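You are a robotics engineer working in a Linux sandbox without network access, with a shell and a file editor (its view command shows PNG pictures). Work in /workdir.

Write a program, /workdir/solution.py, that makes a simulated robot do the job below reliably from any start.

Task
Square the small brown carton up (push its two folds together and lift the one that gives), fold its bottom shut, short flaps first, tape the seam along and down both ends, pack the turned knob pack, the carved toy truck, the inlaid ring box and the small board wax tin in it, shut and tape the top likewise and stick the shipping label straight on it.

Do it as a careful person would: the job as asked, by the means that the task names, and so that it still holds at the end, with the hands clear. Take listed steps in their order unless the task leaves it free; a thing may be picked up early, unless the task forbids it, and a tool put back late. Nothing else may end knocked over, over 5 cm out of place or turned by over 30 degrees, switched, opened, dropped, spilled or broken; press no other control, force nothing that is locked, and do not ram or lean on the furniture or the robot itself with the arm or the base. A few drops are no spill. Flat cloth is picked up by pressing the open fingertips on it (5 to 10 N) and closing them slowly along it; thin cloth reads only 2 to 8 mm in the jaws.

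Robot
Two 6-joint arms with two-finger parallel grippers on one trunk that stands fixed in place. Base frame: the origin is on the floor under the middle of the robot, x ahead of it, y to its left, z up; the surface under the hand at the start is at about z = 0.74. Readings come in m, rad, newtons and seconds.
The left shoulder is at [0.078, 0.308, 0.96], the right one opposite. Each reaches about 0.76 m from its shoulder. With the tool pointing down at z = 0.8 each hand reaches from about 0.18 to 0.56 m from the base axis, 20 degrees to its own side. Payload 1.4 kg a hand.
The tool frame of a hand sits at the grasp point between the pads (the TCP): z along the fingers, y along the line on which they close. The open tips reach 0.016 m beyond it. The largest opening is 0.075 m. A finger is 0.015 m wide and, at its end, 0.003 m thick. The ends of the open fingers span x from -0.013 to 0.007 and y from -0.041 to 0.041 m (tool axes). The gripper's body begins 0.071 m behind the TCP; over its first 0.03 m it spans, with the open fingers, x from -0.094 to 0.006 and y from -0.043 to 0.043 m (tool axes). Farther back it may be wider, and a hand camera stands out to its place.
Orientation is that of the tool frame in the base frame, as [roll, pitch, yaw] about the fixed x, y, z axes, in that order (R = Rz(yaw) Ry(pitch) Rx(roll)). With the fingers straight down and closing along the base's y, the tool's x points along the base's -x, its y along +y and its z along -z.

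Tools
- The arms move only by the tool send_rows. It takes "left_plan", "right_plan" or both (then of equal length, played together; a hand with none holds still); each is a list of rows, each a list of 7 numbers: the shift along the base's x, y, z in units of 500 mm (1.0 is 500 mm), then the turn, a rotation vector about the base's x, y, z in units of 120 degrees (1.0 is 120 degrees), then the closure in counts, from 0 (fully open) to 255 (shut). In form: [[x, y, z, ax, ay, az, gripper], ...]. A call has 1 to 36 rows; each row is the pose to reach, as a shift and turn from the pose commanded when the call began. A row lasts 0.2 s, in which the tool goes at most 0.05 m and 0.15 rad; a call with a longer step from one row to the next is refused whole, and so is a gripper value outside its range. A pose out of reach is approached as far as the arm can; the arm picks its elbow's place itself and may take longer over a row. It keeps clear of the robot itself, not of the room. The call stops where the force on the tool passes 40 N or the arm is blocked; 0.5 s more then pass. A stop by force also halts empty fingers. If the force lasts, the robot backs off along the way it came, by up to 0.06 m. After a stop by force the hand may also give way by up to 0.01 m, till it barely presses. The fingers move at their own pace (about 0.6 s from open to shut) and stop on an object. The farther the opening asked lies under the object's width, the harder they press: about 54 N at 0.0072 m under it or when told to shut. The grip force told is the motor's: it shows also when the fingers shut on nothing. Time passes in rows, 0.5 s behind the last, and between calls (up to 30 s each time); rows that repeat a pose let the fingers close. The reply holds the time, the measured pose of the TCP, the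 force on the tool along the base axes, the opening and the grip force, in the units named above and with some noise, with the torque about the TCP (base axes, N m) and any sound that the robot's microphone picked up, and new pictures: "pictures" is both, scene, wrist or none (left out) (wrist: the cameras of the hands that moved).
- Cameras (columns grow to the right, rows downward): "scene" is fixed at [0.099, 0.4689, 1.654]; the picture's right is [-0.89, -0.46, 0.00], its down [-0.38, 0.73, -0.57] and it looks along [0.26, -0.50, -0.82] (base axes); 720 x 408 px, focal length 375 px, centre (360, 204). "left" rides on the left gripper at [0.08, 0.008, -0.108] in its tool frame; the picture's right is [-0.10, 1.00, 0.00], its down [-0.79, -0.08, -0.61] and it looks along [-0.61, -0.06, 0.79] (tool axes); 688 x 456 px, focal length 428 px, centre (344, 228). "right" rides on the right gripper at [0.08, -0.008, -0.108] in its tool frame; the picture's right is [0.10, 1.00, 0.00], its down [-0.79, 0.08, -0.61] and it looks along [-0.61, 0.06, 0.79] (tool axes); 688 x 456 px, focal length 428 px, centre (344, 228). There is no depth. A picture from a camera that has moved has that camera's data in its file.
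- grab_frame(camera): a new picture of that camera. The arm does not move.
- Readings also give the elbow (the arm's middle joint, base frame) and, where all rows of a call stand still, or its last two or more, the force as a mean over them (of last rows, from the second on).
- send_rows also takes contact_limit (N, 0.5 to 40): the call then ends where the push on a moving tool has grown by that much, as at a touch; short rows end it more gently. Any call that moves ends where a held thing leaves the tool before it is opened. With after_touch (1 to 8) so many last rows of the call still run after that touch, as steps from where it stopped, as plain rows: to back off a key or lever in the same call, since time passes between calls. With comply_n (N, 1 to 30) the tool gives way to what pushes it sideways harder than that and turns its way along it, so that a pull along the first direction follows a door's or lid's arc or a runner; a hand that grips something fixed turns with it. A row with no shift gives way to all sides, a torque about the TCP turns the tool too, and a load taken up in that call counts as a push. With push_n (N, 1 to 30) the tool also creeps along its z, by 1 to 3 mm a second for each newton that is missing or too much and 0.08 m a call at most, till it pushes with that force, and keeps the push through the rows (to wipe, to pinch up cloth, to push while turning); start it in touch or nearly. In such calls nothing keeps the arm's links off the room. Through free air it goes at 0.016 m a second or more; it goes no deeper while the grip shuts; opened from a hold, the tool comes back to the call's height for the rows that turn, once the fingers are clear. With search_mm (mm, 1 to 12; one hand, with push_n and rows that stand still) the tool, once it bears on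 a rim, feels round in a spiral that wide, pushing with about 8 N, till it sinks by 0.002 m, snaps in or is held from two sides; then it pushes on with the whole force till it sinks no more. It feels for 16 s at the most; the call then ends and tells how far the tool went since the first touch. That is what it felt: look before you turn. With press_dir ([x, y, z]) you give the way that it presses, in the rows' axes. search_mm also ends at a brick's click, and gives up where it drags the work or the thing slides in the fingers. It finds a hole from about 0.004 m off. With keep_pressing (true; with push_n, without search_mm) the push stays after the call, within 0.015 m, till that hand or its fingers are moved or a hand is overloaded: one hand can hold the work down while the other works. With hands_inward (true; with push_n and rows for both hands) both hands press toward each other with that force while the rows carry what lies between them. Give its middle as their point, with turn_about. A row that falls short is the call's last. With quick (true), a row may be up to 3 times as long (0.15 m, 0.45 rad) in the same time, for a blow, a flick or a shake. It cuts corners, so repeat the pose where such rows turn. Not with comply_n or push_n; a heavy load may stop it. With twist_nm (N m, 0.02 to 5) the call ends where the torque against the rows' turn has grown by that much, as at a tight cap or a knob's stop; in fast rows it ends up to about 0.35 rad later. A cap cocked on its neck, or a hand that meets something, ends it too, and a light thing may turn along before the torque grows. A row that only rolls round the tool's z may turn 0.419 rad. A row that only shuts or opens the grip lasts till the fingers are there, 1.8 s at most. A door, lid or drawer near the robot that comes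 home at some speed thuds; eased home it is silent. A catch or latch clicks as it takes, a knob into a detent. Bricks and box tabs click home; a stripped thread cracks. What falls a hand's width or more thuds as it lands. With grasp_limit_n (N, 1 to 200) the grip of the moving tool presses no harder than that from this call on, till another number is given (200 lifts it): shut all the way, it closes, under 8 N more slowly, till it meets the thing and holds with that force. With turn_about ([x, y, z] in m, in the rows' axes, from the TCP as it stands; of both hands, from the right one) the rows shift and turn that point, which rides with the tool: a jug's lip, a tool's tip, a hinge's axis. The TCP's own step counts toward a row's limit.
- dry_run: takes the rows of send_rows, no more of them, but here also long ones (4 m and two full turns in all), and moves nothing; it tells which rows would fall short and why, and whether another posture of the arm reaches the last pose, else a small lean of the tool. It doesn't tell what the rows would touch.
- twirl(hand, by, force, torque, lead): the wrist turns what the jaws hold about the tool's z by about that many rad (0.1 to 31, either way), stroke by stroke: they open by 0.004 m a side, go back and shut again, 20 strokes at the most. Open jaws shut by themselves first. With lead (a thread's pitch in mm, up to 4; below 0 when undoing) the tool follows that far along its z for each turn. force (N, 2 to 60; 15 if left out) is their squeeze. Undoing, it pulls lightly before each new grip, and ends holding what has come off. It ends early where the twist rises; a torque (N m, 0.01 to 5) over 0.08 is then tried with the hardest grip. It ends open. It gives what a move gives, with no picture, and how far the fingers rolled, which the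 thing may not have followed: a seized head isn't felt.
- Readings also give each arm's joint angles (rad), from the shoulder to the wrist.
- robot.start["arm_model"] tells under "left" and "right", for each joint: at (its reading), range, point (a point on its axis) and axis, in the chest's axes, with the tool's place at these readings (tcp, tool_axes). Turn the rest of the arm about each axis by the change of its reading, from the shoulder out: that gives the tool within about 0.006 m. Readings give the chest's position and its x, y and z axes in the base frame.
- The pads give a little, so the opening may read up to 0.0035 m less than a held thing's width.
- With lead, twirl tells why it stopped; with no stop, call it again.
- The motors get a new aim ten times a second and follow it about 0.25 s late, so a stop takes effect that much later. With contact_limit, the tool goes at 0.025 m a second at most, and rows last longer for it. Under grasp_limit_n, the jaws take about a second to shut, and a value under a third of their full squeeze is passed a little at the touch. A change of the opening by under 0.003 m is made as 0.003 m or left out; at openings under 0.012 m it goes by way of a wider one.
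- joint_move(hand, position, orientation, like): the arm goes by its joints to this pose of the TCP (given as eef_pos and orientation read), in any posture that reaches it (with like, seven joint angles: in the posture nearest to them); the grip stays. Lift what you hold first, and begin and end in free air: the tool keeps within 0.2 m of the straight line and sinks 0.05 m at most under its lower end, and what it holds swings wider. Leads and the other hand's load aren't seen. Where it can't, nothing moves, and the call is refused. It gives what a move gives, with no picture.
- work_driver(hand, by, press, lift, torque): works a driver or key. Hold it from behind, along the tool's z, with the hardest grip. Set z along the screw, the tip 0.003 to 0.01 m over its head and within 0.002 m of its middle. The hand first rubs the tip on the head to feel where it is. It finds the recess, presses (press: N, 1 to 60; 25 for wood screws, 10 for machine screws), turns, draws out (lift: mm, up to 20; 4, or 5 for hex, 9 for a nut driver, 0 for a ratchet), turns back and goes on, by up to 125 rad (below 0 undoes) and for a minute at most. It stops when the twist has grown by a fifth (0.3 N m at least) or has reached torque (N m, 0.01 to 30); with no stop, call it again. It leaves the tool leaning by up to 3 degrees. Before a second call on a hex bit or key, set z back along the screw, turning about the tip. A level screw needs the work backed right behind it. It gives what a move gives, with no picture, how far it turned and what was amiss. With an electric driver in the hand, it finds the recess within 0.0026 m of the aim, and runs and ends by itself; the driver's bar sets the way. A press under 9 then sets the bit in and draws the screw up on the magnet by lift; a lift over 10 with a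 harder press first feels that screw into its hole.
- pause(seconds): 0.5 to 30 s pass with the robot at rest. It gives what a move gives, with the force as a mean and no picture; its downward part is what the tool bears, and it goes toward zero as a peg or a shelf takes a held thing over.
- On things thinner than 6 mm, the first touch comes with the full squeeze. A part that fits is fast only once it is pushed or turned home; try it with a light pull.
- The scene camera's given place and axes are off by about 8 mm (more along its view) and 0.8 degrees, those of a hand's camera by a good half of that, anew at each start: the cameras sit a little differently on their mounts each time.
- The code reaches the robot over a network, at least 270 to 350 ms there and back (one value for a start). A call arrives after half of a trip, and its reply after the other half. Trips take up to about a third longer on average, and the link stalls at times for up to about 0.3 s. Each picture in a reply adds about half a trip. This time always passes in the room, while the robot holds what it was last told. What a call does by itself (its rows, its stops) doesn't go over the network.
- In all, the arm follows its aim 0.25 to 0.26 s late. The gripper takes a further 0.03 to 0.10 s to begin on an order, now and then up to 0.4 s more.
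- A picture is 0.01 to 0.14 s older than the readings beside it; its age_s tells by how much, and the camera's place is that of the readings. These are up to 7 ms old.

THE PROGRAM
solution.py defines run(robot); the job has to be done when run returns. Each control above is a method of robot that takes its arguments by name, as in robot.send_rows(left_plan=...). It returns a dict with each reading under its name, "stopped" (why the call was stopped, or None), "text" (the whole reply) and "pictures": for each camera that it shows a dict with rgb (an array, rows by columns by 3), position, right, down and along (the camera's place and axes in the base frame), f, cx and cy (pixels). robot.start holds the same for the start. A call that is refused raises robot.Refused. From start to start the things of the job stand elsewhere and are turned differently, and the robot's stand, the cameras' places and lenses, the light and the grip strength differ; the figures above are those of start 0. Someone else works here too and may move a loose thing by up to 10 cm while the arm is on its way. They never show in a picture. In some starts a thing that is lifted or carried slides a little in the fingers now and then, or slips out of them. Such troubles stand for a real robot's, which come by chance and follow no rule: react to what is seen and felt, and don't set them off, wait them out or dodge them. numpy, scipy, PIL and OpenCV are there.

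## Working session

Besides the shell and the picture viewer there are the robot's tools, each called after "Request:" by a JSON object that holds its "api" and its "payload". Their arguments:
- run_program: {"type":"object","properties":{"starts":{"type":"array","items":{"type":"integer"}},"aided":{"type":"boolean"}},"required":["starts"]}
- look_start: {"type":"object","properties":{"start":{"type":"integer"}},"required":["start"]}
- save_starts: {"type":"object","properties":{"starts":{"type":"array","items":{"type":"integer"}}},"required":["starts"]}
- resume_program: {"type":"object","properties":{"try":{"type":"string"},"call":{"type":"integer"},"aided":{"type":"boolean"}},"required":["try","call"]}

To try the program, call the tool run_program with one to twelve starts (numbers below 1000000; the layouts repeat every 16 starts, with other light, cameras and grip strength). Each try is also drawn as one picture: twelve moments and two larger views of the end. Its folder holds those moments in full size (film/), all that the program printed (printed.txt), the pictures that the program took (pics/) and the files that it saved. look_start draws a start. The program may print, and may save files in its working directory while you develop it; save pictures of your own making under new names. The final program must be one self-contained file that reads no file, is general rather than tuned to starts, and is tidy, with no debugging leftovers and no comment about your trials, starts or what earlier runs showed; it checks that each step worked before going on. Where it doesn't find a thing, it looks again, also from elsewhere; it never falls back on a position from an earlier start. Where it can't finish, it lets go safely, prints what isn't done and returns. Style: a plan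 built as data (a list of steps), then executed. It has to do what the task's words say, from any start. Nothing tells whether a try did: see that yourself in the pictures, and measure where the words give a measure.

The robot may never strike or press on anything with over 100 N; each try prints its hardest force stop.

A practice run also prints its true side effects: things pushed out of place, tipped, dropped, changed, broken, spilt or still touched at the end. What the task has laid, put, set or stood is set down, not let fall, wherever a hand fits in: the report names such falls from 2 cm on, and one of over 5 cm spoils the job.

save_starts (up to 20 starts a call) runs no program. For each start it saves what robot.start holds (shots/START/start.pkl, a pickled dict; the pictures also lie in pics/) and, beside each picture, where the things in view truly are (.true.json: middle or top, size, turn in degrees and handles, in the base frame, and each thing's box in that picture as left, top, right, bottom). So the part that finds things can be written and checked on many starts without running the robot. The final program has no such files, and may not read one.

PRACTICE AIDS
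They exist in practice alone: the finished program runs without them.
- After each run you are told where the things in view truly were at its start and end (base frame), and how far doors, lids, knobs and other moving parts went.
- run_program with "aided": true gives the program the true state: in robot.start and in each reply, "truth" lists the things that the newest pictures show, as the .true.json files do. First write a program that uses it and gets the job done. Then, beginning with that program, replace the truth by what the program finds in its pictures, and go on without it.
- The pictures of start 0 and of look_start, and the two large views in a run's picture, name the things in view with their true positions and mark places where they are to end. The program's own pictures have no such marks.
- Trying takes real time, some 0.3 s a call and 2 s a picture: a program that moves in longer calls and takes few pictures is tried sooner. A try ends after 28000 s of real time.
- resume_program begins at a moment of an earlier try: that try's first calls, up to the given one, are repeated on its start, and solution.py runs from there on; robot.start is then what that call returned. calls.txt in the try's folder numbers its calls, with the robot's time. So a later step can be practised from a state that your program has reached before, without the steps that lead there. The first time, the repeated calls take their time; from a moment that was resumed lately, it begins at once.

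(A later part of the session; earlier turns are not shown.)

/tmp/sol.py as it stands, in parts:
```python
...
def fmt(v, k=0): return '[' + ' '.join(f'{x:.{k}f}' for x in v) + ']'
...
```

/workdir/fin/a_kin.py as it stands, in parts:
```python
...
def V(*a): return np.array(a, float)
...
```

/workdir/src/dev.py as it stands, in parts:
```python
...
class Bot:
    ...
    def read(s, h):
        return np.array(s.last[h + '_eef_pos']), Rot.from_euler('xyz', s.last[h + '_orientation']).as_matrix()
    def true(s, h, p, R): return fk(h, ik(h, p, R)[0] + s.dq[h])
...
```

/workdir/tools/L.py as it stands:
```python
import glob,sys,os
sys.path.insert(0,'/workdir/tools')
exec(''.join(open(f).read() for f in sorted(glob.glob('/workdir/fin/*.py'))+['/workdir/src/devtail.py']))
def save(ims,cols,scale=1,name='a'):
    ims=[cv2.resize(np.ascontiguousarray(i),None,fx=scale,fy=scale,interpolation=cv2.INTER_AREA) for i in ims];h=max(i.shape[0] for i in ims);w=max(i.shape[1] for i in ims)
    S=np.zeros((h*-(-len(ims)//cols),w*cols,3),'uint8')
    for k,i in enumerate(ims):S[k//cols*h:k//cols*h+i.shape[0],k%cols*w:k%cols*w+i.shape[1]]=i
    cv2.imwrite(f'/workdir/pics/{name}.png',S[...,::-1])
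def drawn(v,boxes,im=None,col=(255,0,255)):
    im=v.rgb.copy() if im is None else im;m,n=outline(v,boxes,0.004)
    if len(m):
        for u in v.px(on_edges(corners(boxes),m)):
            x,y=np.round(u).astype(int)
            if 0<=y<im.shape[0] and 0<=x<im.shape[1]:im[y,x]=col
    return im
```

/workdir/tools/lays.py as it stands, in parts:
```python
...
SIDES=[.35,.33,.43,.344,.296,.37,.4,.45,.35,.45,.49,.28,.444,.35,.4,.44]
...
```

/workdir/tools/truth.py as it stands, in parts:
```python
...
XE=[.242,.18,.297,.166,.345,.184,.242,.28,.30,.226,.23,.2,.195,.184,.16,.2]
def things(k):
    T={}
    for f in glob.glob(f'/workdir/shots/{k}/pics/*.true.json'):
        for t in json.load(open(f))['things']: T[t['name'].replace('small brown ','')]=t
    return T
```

```bash
cd /workdir && for k in 26 28 29 30 31; do echo "## e$k"; cat src/e$k.py; done; python3 - <<'E'
import json,glob
d=json.load(open('shots/9/pics/000_scene.true.json')) if glob.glob('shots/9/pics/000_scene.true.json') else None
print(glob.glob('shots/9/*'),glob.glob('shots/9/pics/*'))
if d:
    T=d if isinstance(d,list) else d.get('things',d)
    for t in T: print({k:v for k,v in t.items() if k!='box'})
E
```

```text
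## e26
def make(robot): return Dev(robot, 9, ('034_start9', 118))
def main(b):
    W, F = b.W, b.F; stand_frame(b); H = 176.5; b.mute = ('carton left bottom flap', 'carton right bottom flap', 'carton left wall')
    def at(h, phi, back=0, f=0, grip=None, **k):
        s, a, x, r = (-1, 75, -100, 45) if h == 'left' else (1, 58, 100, 54)
        R = lean_out(b, h, a, s * phi); p = W(x, s * (76.8 - r * math.sin(rad(phi))), H + r * math.cos(rad(phi)))
        return Way(p - R[:, 2] * back / 1000, R, grip, F=(0, 0, -f), pt=O3, **k)
    def far(phi, f, r=60, **k):
        a = rad(phi)
        return Free('right', W(45, 76.8 - r * math.sin(a) + 4 * math.cos(a), H + r * math.cos(a) + 3 * math.sin(a)), lean_out(b, 'right', 40, 25), 255, F=F(0, -f * math.cos(a), -f * math.sin(a)), **k)
    b.move(left=at('left', 50), right=Way(b.right.goal()[0] + V(0, 0, 0.04), grip=255))
    O0, y0 = b.O.copy(), b.T['carton']['yaw']; ways = []
    for k in (0.25, 0.5, 0.75, 1):
        b.frame(O0 + (V(0.38, -0.17, 0.74) - O0) * k, y0 + (-55 - y0) * k); ways.append(at('left', 50))
    b.move(left=ways, step=0.012, turn=0.06, hold=1); stand_frame(b)
    b.move(left=at('left', 70, f=1))
    b.move(right=[far(20, 0, 100, joints=True), far(25, 0)], hold=1)
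    for a, f in ((45, 2), (60, 3), (75, 5), (90, 6)):
        b.move(right=far(a, f), step=0.012, hold=1)
    b.move(left=at('left', 50), step=0.012, turn=0.08)
    b.move(left=at('left', 50, grip=200), hold=2)
    b.move(left=at('left', 50, 50))
    Rl = lean_out(b, 'left', 65)
    b.move(left=[Way(W(-140, -10, 255), Rl, 100, joints=True), Way(W(-85, -8, 245))], hold=1); b.settle('left')
    for y, z, f in ((-8, 215, 2), (-2, 195, 5), (0, 181, 8)):
        b.move(left=Way(W(-85, y, z), F=(0, 0, -f)), step=0.01, hold=2)
    b.move(right=Way(W(70, 10, 260)), hold=1)
    b.move(left=Way(W(-10, 0, 181), F=(0, 0, -9)), step=0.015, hold=1); b.pic()
    fetch_gun(b); stand_frame(b); d = -b.C[:, 0]
    b.move(right=Way(W(190, 0, 170), gunR(d, 80) @ REV, pt=ROLL_PT, joints=True), turn=0.08, hold=2)
## e28
def make(robot): return Dev(robot, 9, ('054_start9', 153))
def main(b):
    stand_frame(b); W, F = b.W, b.F; d = -b.C[:, 0]; b.mute = ('carton left bottom flap', 'carton right bottom flap', 'carton left wall', 'carton right wall')
    RP = ROLL_PT - V(0.007, 0, 0); az = deg(math.atan2(d[1], d[0]))
    def gun(x, z, i, fx=0, fz=0, y=0, **k): return Way(W(x, y, z), gunR(d, i) @ REV, pt=RP, F=F(fx, 0, fz), **k)
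    b.move(right=[gun(132, 118, 88), gun(126, 118, 88, -3)], step=0.01, hold=2)
    b.move(right=gun(126, 175, 88, -3), step=0.008)
    b.move(right=[gun(122, 188, 86, -2, -2), gun(110, 192, 82, 0, -5), gun(50, 192, 78, 0, -5)], step=0.008)
    b.move(left=Way(W(-70, 0, 215)), hold=3)
    Rl = tool(az - 180 - 60, 70, -45)
    b.move(left=[Way(W(-110, 70, 230), Rl, 255, joints=True), Way(W(-70, 52, 200))], hold=1)
    b.move(left=Way(W(-70, 52, 180), F=(0, 0, -8)), step=0.01, hold=1); b.pic()
    b.move(right=[gun(0, 192, 62, 0, -5), gun(-60, 192, 52, 0, -5), gun(-108, 192, 48, 0, -5)], step=0.01)
    b.move(right=[gun(-122, 188, 48, 1, -3), gun(-126, 176, 48, 3, -1)], step=0.006)
    b.move(right=[gun(-126, 150, 48, 3, 0)], step=0.006)
    b.move(right=[gun(-126, 120, 48, 3, 0)], step=0.006, hold=1); b.pic()
    b.move(right=[gun(-165, 125, 52)], step=0.008, hold=1)
## e29
def make(robot): return Dev(robot, 9, ('055_start9', 159))
def main(b):
    stand_frame(b); W, F = b.W, b.F; d = -b.C[:, 0]; b.mute = ('carton left bottom flap', 'carton right bottom flap', 'carton left wall', 'carton right wall')
    RP = ROLL_PT - V(0.007, 0, 0); az = deg(math.atan2(d[1], d[0]))
    def gun(x, z, i, fx=0, fz=0, y=0, **k): return Way(W(x, y, z), gunR(d, i) @ REV, pt=RP, F=F(fx, 0, fz), **k)
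    b.move(right=[gun(0, 192, 62, 0, -4), gun(-60, 192, 50, 0, -4), gun(-108, 192, 42, -0.5, -4)], step=0.01)
    b.move(right=[gun(-122, 190, 40, -0.5, -2.5), gun(-130, 182, 40, 0, -1)], step=0.006)
    b.move(right=[gun(-128, 168, 40, 0.5, -1)], step=0.006)
    b.move(right=[gun(-126, 150, 40, 2, -1)], step=0.006)
    b.move(right=[gun(-126, 120, 40, 2, -1)], step=0.006, hold=1); b.pic()
    b.move(right=[gun(-165, 125, 44)], step=0.008, hold=1)
    b.move(left=Way(W(-70, 52, 220)), hold=1)
    b.move(left=Way(V(0.36, 0.3, 0.95), tool(0, 5), pt=O3, joints=True)); 
    b.move(right=[gun(-180, 225, 60)], step=0.012, hold=1)
    b.move(right=[gun(-100, 260, 60)], step=0.012, hold=1)
    Z = Rz(rad(62)); g3 = V(0.37, -0.55, 0.765) + Z @ V(0.025, 0, 0); up = V(0, 0, 0.1)
    b.move(right=[Way(g3 + up * 2.2 + V(0, 0.03, 0), Z @ REV, pt=O3, joints=True), Way(g3 + up / 12, pt=O3)], turn=0.1, hold=1); b.settle('right')
    b.right.load = None
    b.move(right=Way(g3, pt=O3), hold=1); b.move(right=Way(grip=90, pt=O3), hold=3); b.move(right=Way(g3 + up * 1.5, pt=O3)); stand_frame(b)
    b.move(left=eye_pose('left', W(-330, 100, 260), W(-113, 0, 150)), hold=1, pictures='both')
## e30
def make(robot): return Dev(robot, 9, ('054_start9', 153))
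def main(b):
    stand_frame(b); W, F = b.W, b.F; d = -b.C[:, 0]; b.mute = ('carton left bottom flap', 'carton right bottom flap', 'carton left wall', 'carton right wall')
    RP = ROLL_PT - V(0.007, 0, 0); az = deg(math.atan2(d[1], d[0]))
    def gun(x, z, i, fx=0, fz=0, y=0, **k): return Way(W(x, y, z), gunR(d, i) @ REV, pt=RP, F=F(fx, 0, fz), **k)
    b.move(right=[gun(132, 118, 88), gun(126, 118, 88, -3)], step=0.01, hold=2)
    b.move(right=gun(126, 175, 88, -3), step=0.008)
    b.move(right=[gun(122, 188, 86, -2, -2), gun(110, 192, 82, 0, -5), gun(50, 192, 78, 0, -5)], step=0.008)
    b.move(left=Way(W(-70, 0, 215)), hold=3)
    Rl = tool(az - 180 - 60, 70, -45)
    b.move(left=[Way(W(-110, 70, 230), Rl, 255, joints=True), Way(W(-70, 52, 200))], hold=1)
    b.move(left=Way(W(-70, 52, 180), F=(0, 0, -8)), step=0.01, hold=1); b.pic()
    b.move(right=[gun(0, 192, 62, 0, -4), gun(-60, 192, 50, 0, -4), gun(-108, 192, 42, -0.5, -4)], step=0.01)
    b.move(right=[gun(-122, 190, 40, -0.5, -2.5), gun(-130, 182, 40, 0, -1)], step=0.006)
    b.move(right=[gun(-128, 168, 40, 0.5, -1)], step=0.006)
    b.move(right=[gun(-126, 150, 40, 2, -1)], step=0.006)
    b.move(right=[gun(-126, 120, 40, 2, -1)], step=0.006, hold=1); b.pic()
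    b.move(right=[gun(-165, 125, 44)], step=0.008, hold=1)
    b.move(left=Way(W(-70, 52, 220)), hold=1)
    b.move(left=Way(V(0.36, 0.3, 0.95), tool(0, 5), pt=O3, joints=True)); 
    b.move(right=[gun(-180, 225, 60)], step=0.012, hold=1)
    b.move(right=[gun(-100, 260, 60)], step=0.012, hold=1)
    Z = Rz(rad(62)); g3 = V(0.37, -0.55, 0.765) + Z @ V(0.025, 0, 0); up = V(0, 0, 0.1)
    b.move(right=[Way(g3 + up * 2.2 + V(0, 0.03, 0), Z @ REV, pt=O3, joints=True), Way(g3 + up / 12, pt=O3)], turn=0.1, hold=1); b.settle('right')
    b.right.load = None
    b.move(right=Way(g3, pt=O3), hold=1); b.move(right=Way(grip=90, pt=O3), hold=3); b.move(right=Way(g3 + up * 1.5, pt=O3)); stand_frame(b)
    b.move(left=eye_pose('left', W(-330, 100, 260), W(-113, 0, 150)), hold=1, pictures='both')
## e31
def make(robot): return Dev(robot, 9, ('054_start9', 153))
def main(b):
    stand_frame(b); W, F = b.W, b.F; d = -b.C[:, 0]; b.mute = ('carton left bottom flap', 'carton right bottom flap', 'carton left wall', 'carton right wall')
    RP = ROLL_PT - V(0.007, 0, 0); az = deg(math.atan2(d[1], d[0]))
    def gun(x, z, i, fx=0, fz=0, y=0, **k): return Way(W(x, y, z), gunR(d, i) @ REV, pt=RP, F=F(fx, 0, fz), **k)
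    P = dict(pictures='wrist')
    b.move(right=[gun(132, 118, 88), gun(126, 118, 88, -3)], step=0.01, hold=2, **P)
    b.move(right=gun(126, 147, 88, -3), step=0.008)
    b.move(right=gun(126, 175, 88, -3), step=0.008, **P)
    b.move(right=[gun(122, 188, 86, -2, -2), gun(110, 192, 82, 0, -5)], step=0.008, **P)
    b.move(right=[gun(80, 192, 80, 0, -5)], step=0.008)
    b.move(right=[gun(50, 192, 78, 0, -5)], step=0.008, **P)
    b.move(left=Way(W(-70, 0, 215)), hold=3)
    Rl = tool(az - 180 - 60, 70, -45)
    b.move(left=[Way(W(-110, 70, 230), Rl, 255, joints=True), Way(W(-70, 52, 200))], hold=1)
    b.move(left=Way(W(-70, 52, 180), F=(0, 0, -8)), step=0.01, hold=1)
    for x, i in ((25, 70), (0, 62), (-30, 56), (-60, 50), (-85, 46), (-108, 42)):
        b.move(right=gun(x, 192, i, 0, -4), step=0.01, **(P if x in (0, -60) else {}))
    b.move(right=[gun(-122, 190, 40, -0.5, -2.5), gun(-130, 182, 40, 0, -1)], step=0.006, **P)
    b.move(right=[gun(-128, 168, 40, 0.5, -1)], step=0.006)
    b.move(right=[gun(-126, 150, 40, 2, -1)], step=0.006)
    b.move(right=[gun(-126, 120, 40, 2, -1)], step=0.006, hold=1, **P)
    for x in (-145, -165, -185, -205): b.move(right=[gun(x, 120, 40)], step=0.008, **(P if x in (-165, -205) else {}))
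['shots/9/start.pkl', 'shots/9/pics'] ['shots/9/pics/000_scene.png', 'shots/9/pics/000_left.json', 'shots/9/pics/000_left.png', 'shots/9/pics/000_scene.json', 'shots/9/pics/000_scene.true.json', 'shots/9/pics/000_right.true.json', 'shots/9/pics/000_right.png', 'shots/9/pics/000_left.true.json', 'shots/9/pics/000_right.json']
{'name': 'small brown carton', 'centre': [0.464, -0.133, 0.742], 'size': [0.22, 0.101, 0.004], 'yaw': -95.0, 'tilt': 0, 'foot_top_z': [0.74, 0.743]}
{'name': 'turned knob pack', 'centre': [0.32, 0.332, 0.758], 'size': [0.08, 0.048, 0.036], 'yaw': -18.0, 'tilt': 0, 'foot_top_z': [0.74, 0.776]}
{'name': 'small brown carton inside', 'top': [0.419, -0.129, 0.818], 'size': [0.208, 0.138], 'yaw': -95.0}
{'name': 'carved toy truck', 'centre': [0.323, 0.158, 0.759], 'size': [0.092, 0.044, 0.038], 'yaw': -51.0, 'tilt': 0, 'foot_top_z': [0.74, 0.778]}
{'name': 'inlaid ring box', 'centre': [0.426, 0.146, 0.759], 'size': [0.052, 0.052, 0.038], 'yaw': -104.0, 'tilt': 0, 'foot_top_z': [0.74, 0.778]}
{'name': 'small board wax tin', 'centre': [0.573, 0.263, 0.755], 'size': [0.056, 0.056, 0.03], 'yaw': -50.0, 'tilt': 0, 'foot_top_z': [0.74, 0.77]}
{'name': 'shipping label', 'centre': [0.575, 0.106, 0.815], 'size': [0.076, 0.114, 0.0], 'yaw': -115.0, 'tilt': 0, 'foot_top_z': [0.814, 0.816]}
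{'name': 'small brown carton left bottom flap', 'centre': [0.382, -0.091, 0.748], 'handles': [[0.351, -0.112, 0.749]], 'moves': 'turns', 'axis': [-0.09, -1.0, 0.03], 'pivot': [0.42, -0.094, 0.748], 'now': 0.0, 'shut_open': [90.0, 0.0]}
{'name': 'small brown carton front bottom flap', 'centre': [0.375, -0.125, 0.742], 'handles': [[0.349, -0.087, 0.742]], 'moves': 'turns', 'axis': [0.09, 1.0, 0.0], 'pivot': [0.413, -0.129, 0.742], 'now': 0.0, 'shut_open': [90.0, 0.0]}
{'name': 'small brown carton left wall', 'centre': [0.467, -0.098, 0.748], 'moves': 'turns', 'axis': [-1.0, 0.09, 0.0], 'pivot': [0.46, -0.173, 0.749], 'now': 2.0, 'shut_open': [90.0, 0.0]}
{'name': 'small brown carton back bottom flap', 'centre': [0.362, -0.274, 0.751], 'handles': [[0.329, -0.307, 0.751]], 'moves': 'turns', 'axis': [-0.09, -1.0, 0.0], 'pivot': [0.4, -0.278, 0.751], 'now': 0.0, 'shut_open': [90.0, 0.0]}
{'name': 'small brown carton left top flap', 'centre': [0.552, -0.106, 0.748], 'handles': [[0.581, -0.109, 0.748]], 'moves': 'turns', 'axis': [0.09, 1.0, -0.03], 'pivot': [0.514, -0.103, 0.748], 'now': 0.0, 'shut_open': [90.0, 0.0]}
{'name': 'small brown carton back wall', 'centre': [0.45, -0.283, 0.751], 'moves': 'turns', 'axis': [-1.0, 0.09, 0.0], 'pivot': [0.44, -0.392, 0.749], 'now': 178.0, 'shut_open': [90.0, 0.0]}
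{'name': 'small brown carton front top flap', 'centre': [0.552, -0.141, 0.742], 'handles': [[0.582, -0.144, 0.742]], 'moves': 'turns', 'axis': [-0.09, -1.0, 0.0], 'pivot': [0.514, -0.138, 0.742], 'now': 0.0, 'shut_open': [90.0, 0.0]}
{'name': 'label feeder', 'centre': [0.599, 0.095, 0.777], 'size': [0.12, 0.118, 0.075], 'yaw': -115.0, 'tilt': 0, 'foot_top_z': [0.74, 0.815]}
{'name': 'small brown carton back top flap', 'centre': [0.538, -0.291, 0.751], 'handles': [[0.568, -0.293, 0.751]], 'moves': 'turns', 'axis': [0.09, 1.0, 0.0], 'pivot': [0.5, -0.287, 0.751], 'now': 0.0, 'shut_open': [90.0, 0.0]}
```

```bash
cd /workdir && for k in 34 ; do echo "## e$k"; cat src/e$k.py; done; grep -l "V-grip\|quarter\|def sq\|tip(" src/e*.py; for k in 20 21 22 23 24 25; do echo "## e$k: $(sed -n 1p src/e$k.py | cut -c30-) $(sed -n 4,5p src/e$k.py | cut -c1-150)"; done; cat tools/truth.py | head -30
```

```text
## e34
def make(robot): return Dev(robot, 9)
def main(b):
    W, F = b.W, b.F
    def fr(): b.frame((*b.T['carton']['centre'][:2], 0.74), b.T['carton']['yaw'])
    b.quiet = True; b.move(left=Way(V(0.3, 0.2, 0.95), tool(-30, 20), joints=True), right=Way(V(0.36, -0.42, 0.92), DOWN, 255, joints=True)); fr()
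    def probe(x, y, R, pt, f=4):
        b.move(left=[Way(b.left.goal(pt)[0] + V(0, 0, 0.016), pt=pt), Way(W(x, y - 5, 22), pt=pt)], step=0.012)
        b.move(left=[Way(W(x, y - 2, 13), pt=pt), Way(W(x, y, 7), pt=pt), Way(F=(0, 0, -f), pt=pt), Way(F=(0, 0, -f), pt=pt)], step=0.004)
        return b.C.T @ (b.left.pose(pt)[0] - b.O) * 1000
    for g, az, tilt, x in ((0, -15, 33, -40), (255, -15, 35, -20)):
        R = b.C @ tool(90 + az, tilt, 90 + az * 0.8); pt = TIP + V(0, 0.039 if g == 0 else 0, 0) * -np.sign(R[2, 1])
        b.move(left=Way(W(x, -142, 40), R, g, pt=pt, joints=True), hold=1); b.move(left=Way(W(x, -142, 15), pt=pt)); P = []
        for y in range(-134, -113, 2):
            p = probe(x, y, R, pt); P.append((y, p[2])); print(y, fmt(p, 1), fmt(V(*b.T['carton']['centre']) * 1000))
        b.move(left=Way(W(x, -142, 40), pt=pt))
    y = max(y for y, z in P if z < P[0][1] + 4.5); print('take', y, fmt(probe(x, y, R, pt), 1))
    b.quiet = False; b.move(left=Way(F=F(1, 0, -9)), hold=1)
    Rr = b.C @ Ry(rad(30)) @ Rz(rad(90)) @ DOWN
    b.move(right=Way(W(282, -60, 20), Rr, joints=True)); b.move(right=Way(W(275, -60, 2)), step=0.004, hold=1)
    b.move(right=Way(W(259, -60, 2), F=F(-2, 0, 0)), step=0.004, hold=1)
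    for a in (6, 12, 20, 30, 45, 60):
        r = rad(a); b.move(right=Way(W(110 + 148 * math.cos(r), -60, 148 * math.sin(r) - 4), F=F(-3, 0, 1.5 * math.cos(r))), step=0.008, hold=1); b.say(['left'])
    b.pic()
src/e3.py
src/e6.py
## e20: obot, 9, ('043_start9', 202))     yaw0 = b.T['carton']['yaw']; c0 = b.O.copy()
    def at(h, c, yaw, z, rho, out=0, f=0, **k):
## e21: obot, 9, ('044_start9', 203))     yaw0 = b.T['carton']['yaw']; c0 = W(0, -22, 0)
    def at(h, c, yaw, z, rho, out=0, f=0, **k):
## e22: obot, 9, ('044_start9', 203))     def at(h, z, out=0, f=0, g=255, **k):
        C = b.C; R = C @ Rx(rad(10)) @ Rz(rad(0 if h == 'left' else 180)) @ (tool(0, 62, 0) if h == 'left' else tool(0, 50, 180))
## e23: obot, 9, ('044_start9', 203))     yaw0 = b.T['carton']['yaw']; c0 = W(0, 0, 0)
    def at(h, c, yaw, z, rho, out=0, f=0, **k):
## e24: obot, 9, ('048_start9', 219))     yaw0 = b.T['carton']['yaw']; c0 = W(0, -48, 0)
    def at(h, c, yaw, z, rho, out=0, f=0, back=0, **k):
## e25: obot, 9)     s = 1
    for g, tilt, roll, f in ((0, 0, 0, 6), (255, 0, 0, 6), (0, 15, 0, 6), (255, 15, 0, 6), (0, 30, 0, 6), (0, -12, 0, 6), (150, 0, 8, 6), (0, 0, 0, 12
import json,glob,numpy as np,math
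XE=[.242,.18,.297,.166,.345,.184,.242,.28,.30,.226,.23,.2,.195,.184,.16,.2]
def things(k):
    T={}
    for f in glob.glob(f'/workdir/shots/{k}/pics/*.true.json'):
        for t in json.load(open(f))['things']: T[t['name'].replace('small brown ','')]=t
    return T
```

```bash
cd /workdir && cat src/e24.py; python3 - <<'E'
exec(open('/workdir/tools/lays.py').read())
for k in range(16):
    T=things(k)
    print(k,XE[k],SIDES[k],*[n.split()[-1]+fmt(V(*T[n]['centre'][:2],T[n]['yaw']/1000)*1000) for n in T if any(w in n for w in ('knob','truck','ring','tin','gun','label feeder'))])
E
```

```text
def make(robot): return Dev(robot, 9, ('048_start9', 219))
def main(b):
    stand_frame(b); W, F = b.W, b.F; b.mute = ('carton left bottom flap', 'carton right bottom flap', 'carton left wall', 'carton right wall', 'carton back bottom flap', 'carton front bottom flap')
    yaw0 = b.T['carton']['yaw']; c0 = W(0, -48, 0)
    def at(h, c, yaw, z, rho, out=0, f=0, back=0, **k):
        C = Rz(rad(yaw)); R = C @ Rx(rad(rho)) @ Rz(rad(0 if h == 'left' else 180)) @ tool(0, 45, -90 * SIDE[h])
        pt = V(-0.002, 0.0375, 0.016); pt[1] *= -np.sign(R[:, 1] @ C[:, 0] * SIDE[h])
        return Way(V(*c[:2], 0.74 + z / 1000) - C[:, 0] * SIDE[h] * (0.1135 + out / 1000) - R[:, 2] * back / 1000, R, 0, F=C[:, 0] * SIDE[h] * f, pt=pt, **k)
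    both = lambda *a, **k: {h: at(h, *a, **k) for h in HANDS}
    b.move(**both(c0, yaw0, 190, 30, 70, joints=True), hold=1)
    b.move(**both(c0, yaw0, 120, 50, 70), hold=1)
    b.move(**both(c0, yaw0, 120, 50, 15), hold=1)
    b.move(**both(c0, yaw0, 120, 50, 0, 2), step=0.01, hold=1)
    b.move(**both(c0, yaw0, 120, 50, 0, 7), step=0.01, hold=2); b.pic()
    c1 = V(0.41, -0.12)
    for t in (15, 30, 45, 60, 75, 90):
        k = t / 90; z = 126 * math.sin(rad(t)) + 120 * math.cos(rad(t)) + 12 * math.sin(rad(2 * t))
        b.move(**both(c0[:2] + (c1 - c0[:2]) * k, yaw0 + (-90 - yaw0) * k, z, 50 - t * 0.72, 0, 7), step=0.012, turn=0.08)
    b.pic()
    b.move(**both(c1, -90, 125, -15, 0, 0), hold=1)
    b.move(**both(c1, -90, 130, -15, 15, 0), hold=1)
    b.move(**both(c1, -90, 220, 10, 50, 0), hold=1)
0 0.242 0.35 pack[447 208 -175] truck[492 17 97] box[363 -55 -13] tin[323 85 -37] feeder[619 38 -102]
1 0.18 0.33 pack[403 174 168] truck[285 207 125] box[349 29 31] tin[249 34 -74] feeder[497 31 -66]
2 0.297 0.43 pack[403 207 122] truck[490 38 -88] box[458 -61 90] tin[343 -40 71]
3 0.166 0.344 pack[520 119 -159] truck[278 -17 30] box[394 2 -19] tin[284 165 -17] feeder[514 -10 -88]
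4 0.345 0.296 pack[507 102 6] truck[375 83 -32] box[643 96 84] tin[384 -74 106]
5 0.184 0.37 pack[393 264 19] truck[366 133 -175] box[390 -49 95] tin[306 38 174] feeder[545 77 -101]
6 0.242 0.4 pack[580 222 -155] truck[362 194 -80] box[465 209 36] tin[345 81 -18] feeder[554 63 -108]
7 0.28 0.45 pack[542 285 -17] truck[421 213 -109] box[456 74 -75] tin[356 52 -132]
8 0.3 0.35 pack[491 68 -153] truck[386 133 -110] box[560 164 139] tin[309 -29 -174] feeder[665 26 -102]
9 0.226 0.45 pack[320 332 -18] truck[323 158 -51] box[426 146 -104] tin[573 263 -50] feeder[599 95 -115]
10 0.23 0.49 pack[471 86 -10] truck[350 192 -113] box[432 170 179] tin[433 332 -27] feeder[613 66 -125] gun[459 -375 2]
11 0.2 0.28 pack[455 115 -174] truck[394 197 -9] box[397 -7 8] tin[550 129 169] feeder[568 -10 -75]
12 0.195 0.444 pack[512 284 112] truck[283 240 55] box[346 79 -87] tin[411 236 -77] feeder[526 81 -118] gun[429 -498 14]
13 0.184 0.35 pack[492 197 -53] truck[309 204 162] box[356 40 169] tin[272 62 69] feeder[531 25 -59]
14 0.16 0.4 pack[352 358 138] truck[207 358 -7] box[360 177 94] tin[265 121 78] feeder[523 168 -102]
15 0.2 0.44 pack[485 249 -161] truck[359 179 120] box[450 106 -100] tin[312 304 66] feeder[622 133 -103]
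```

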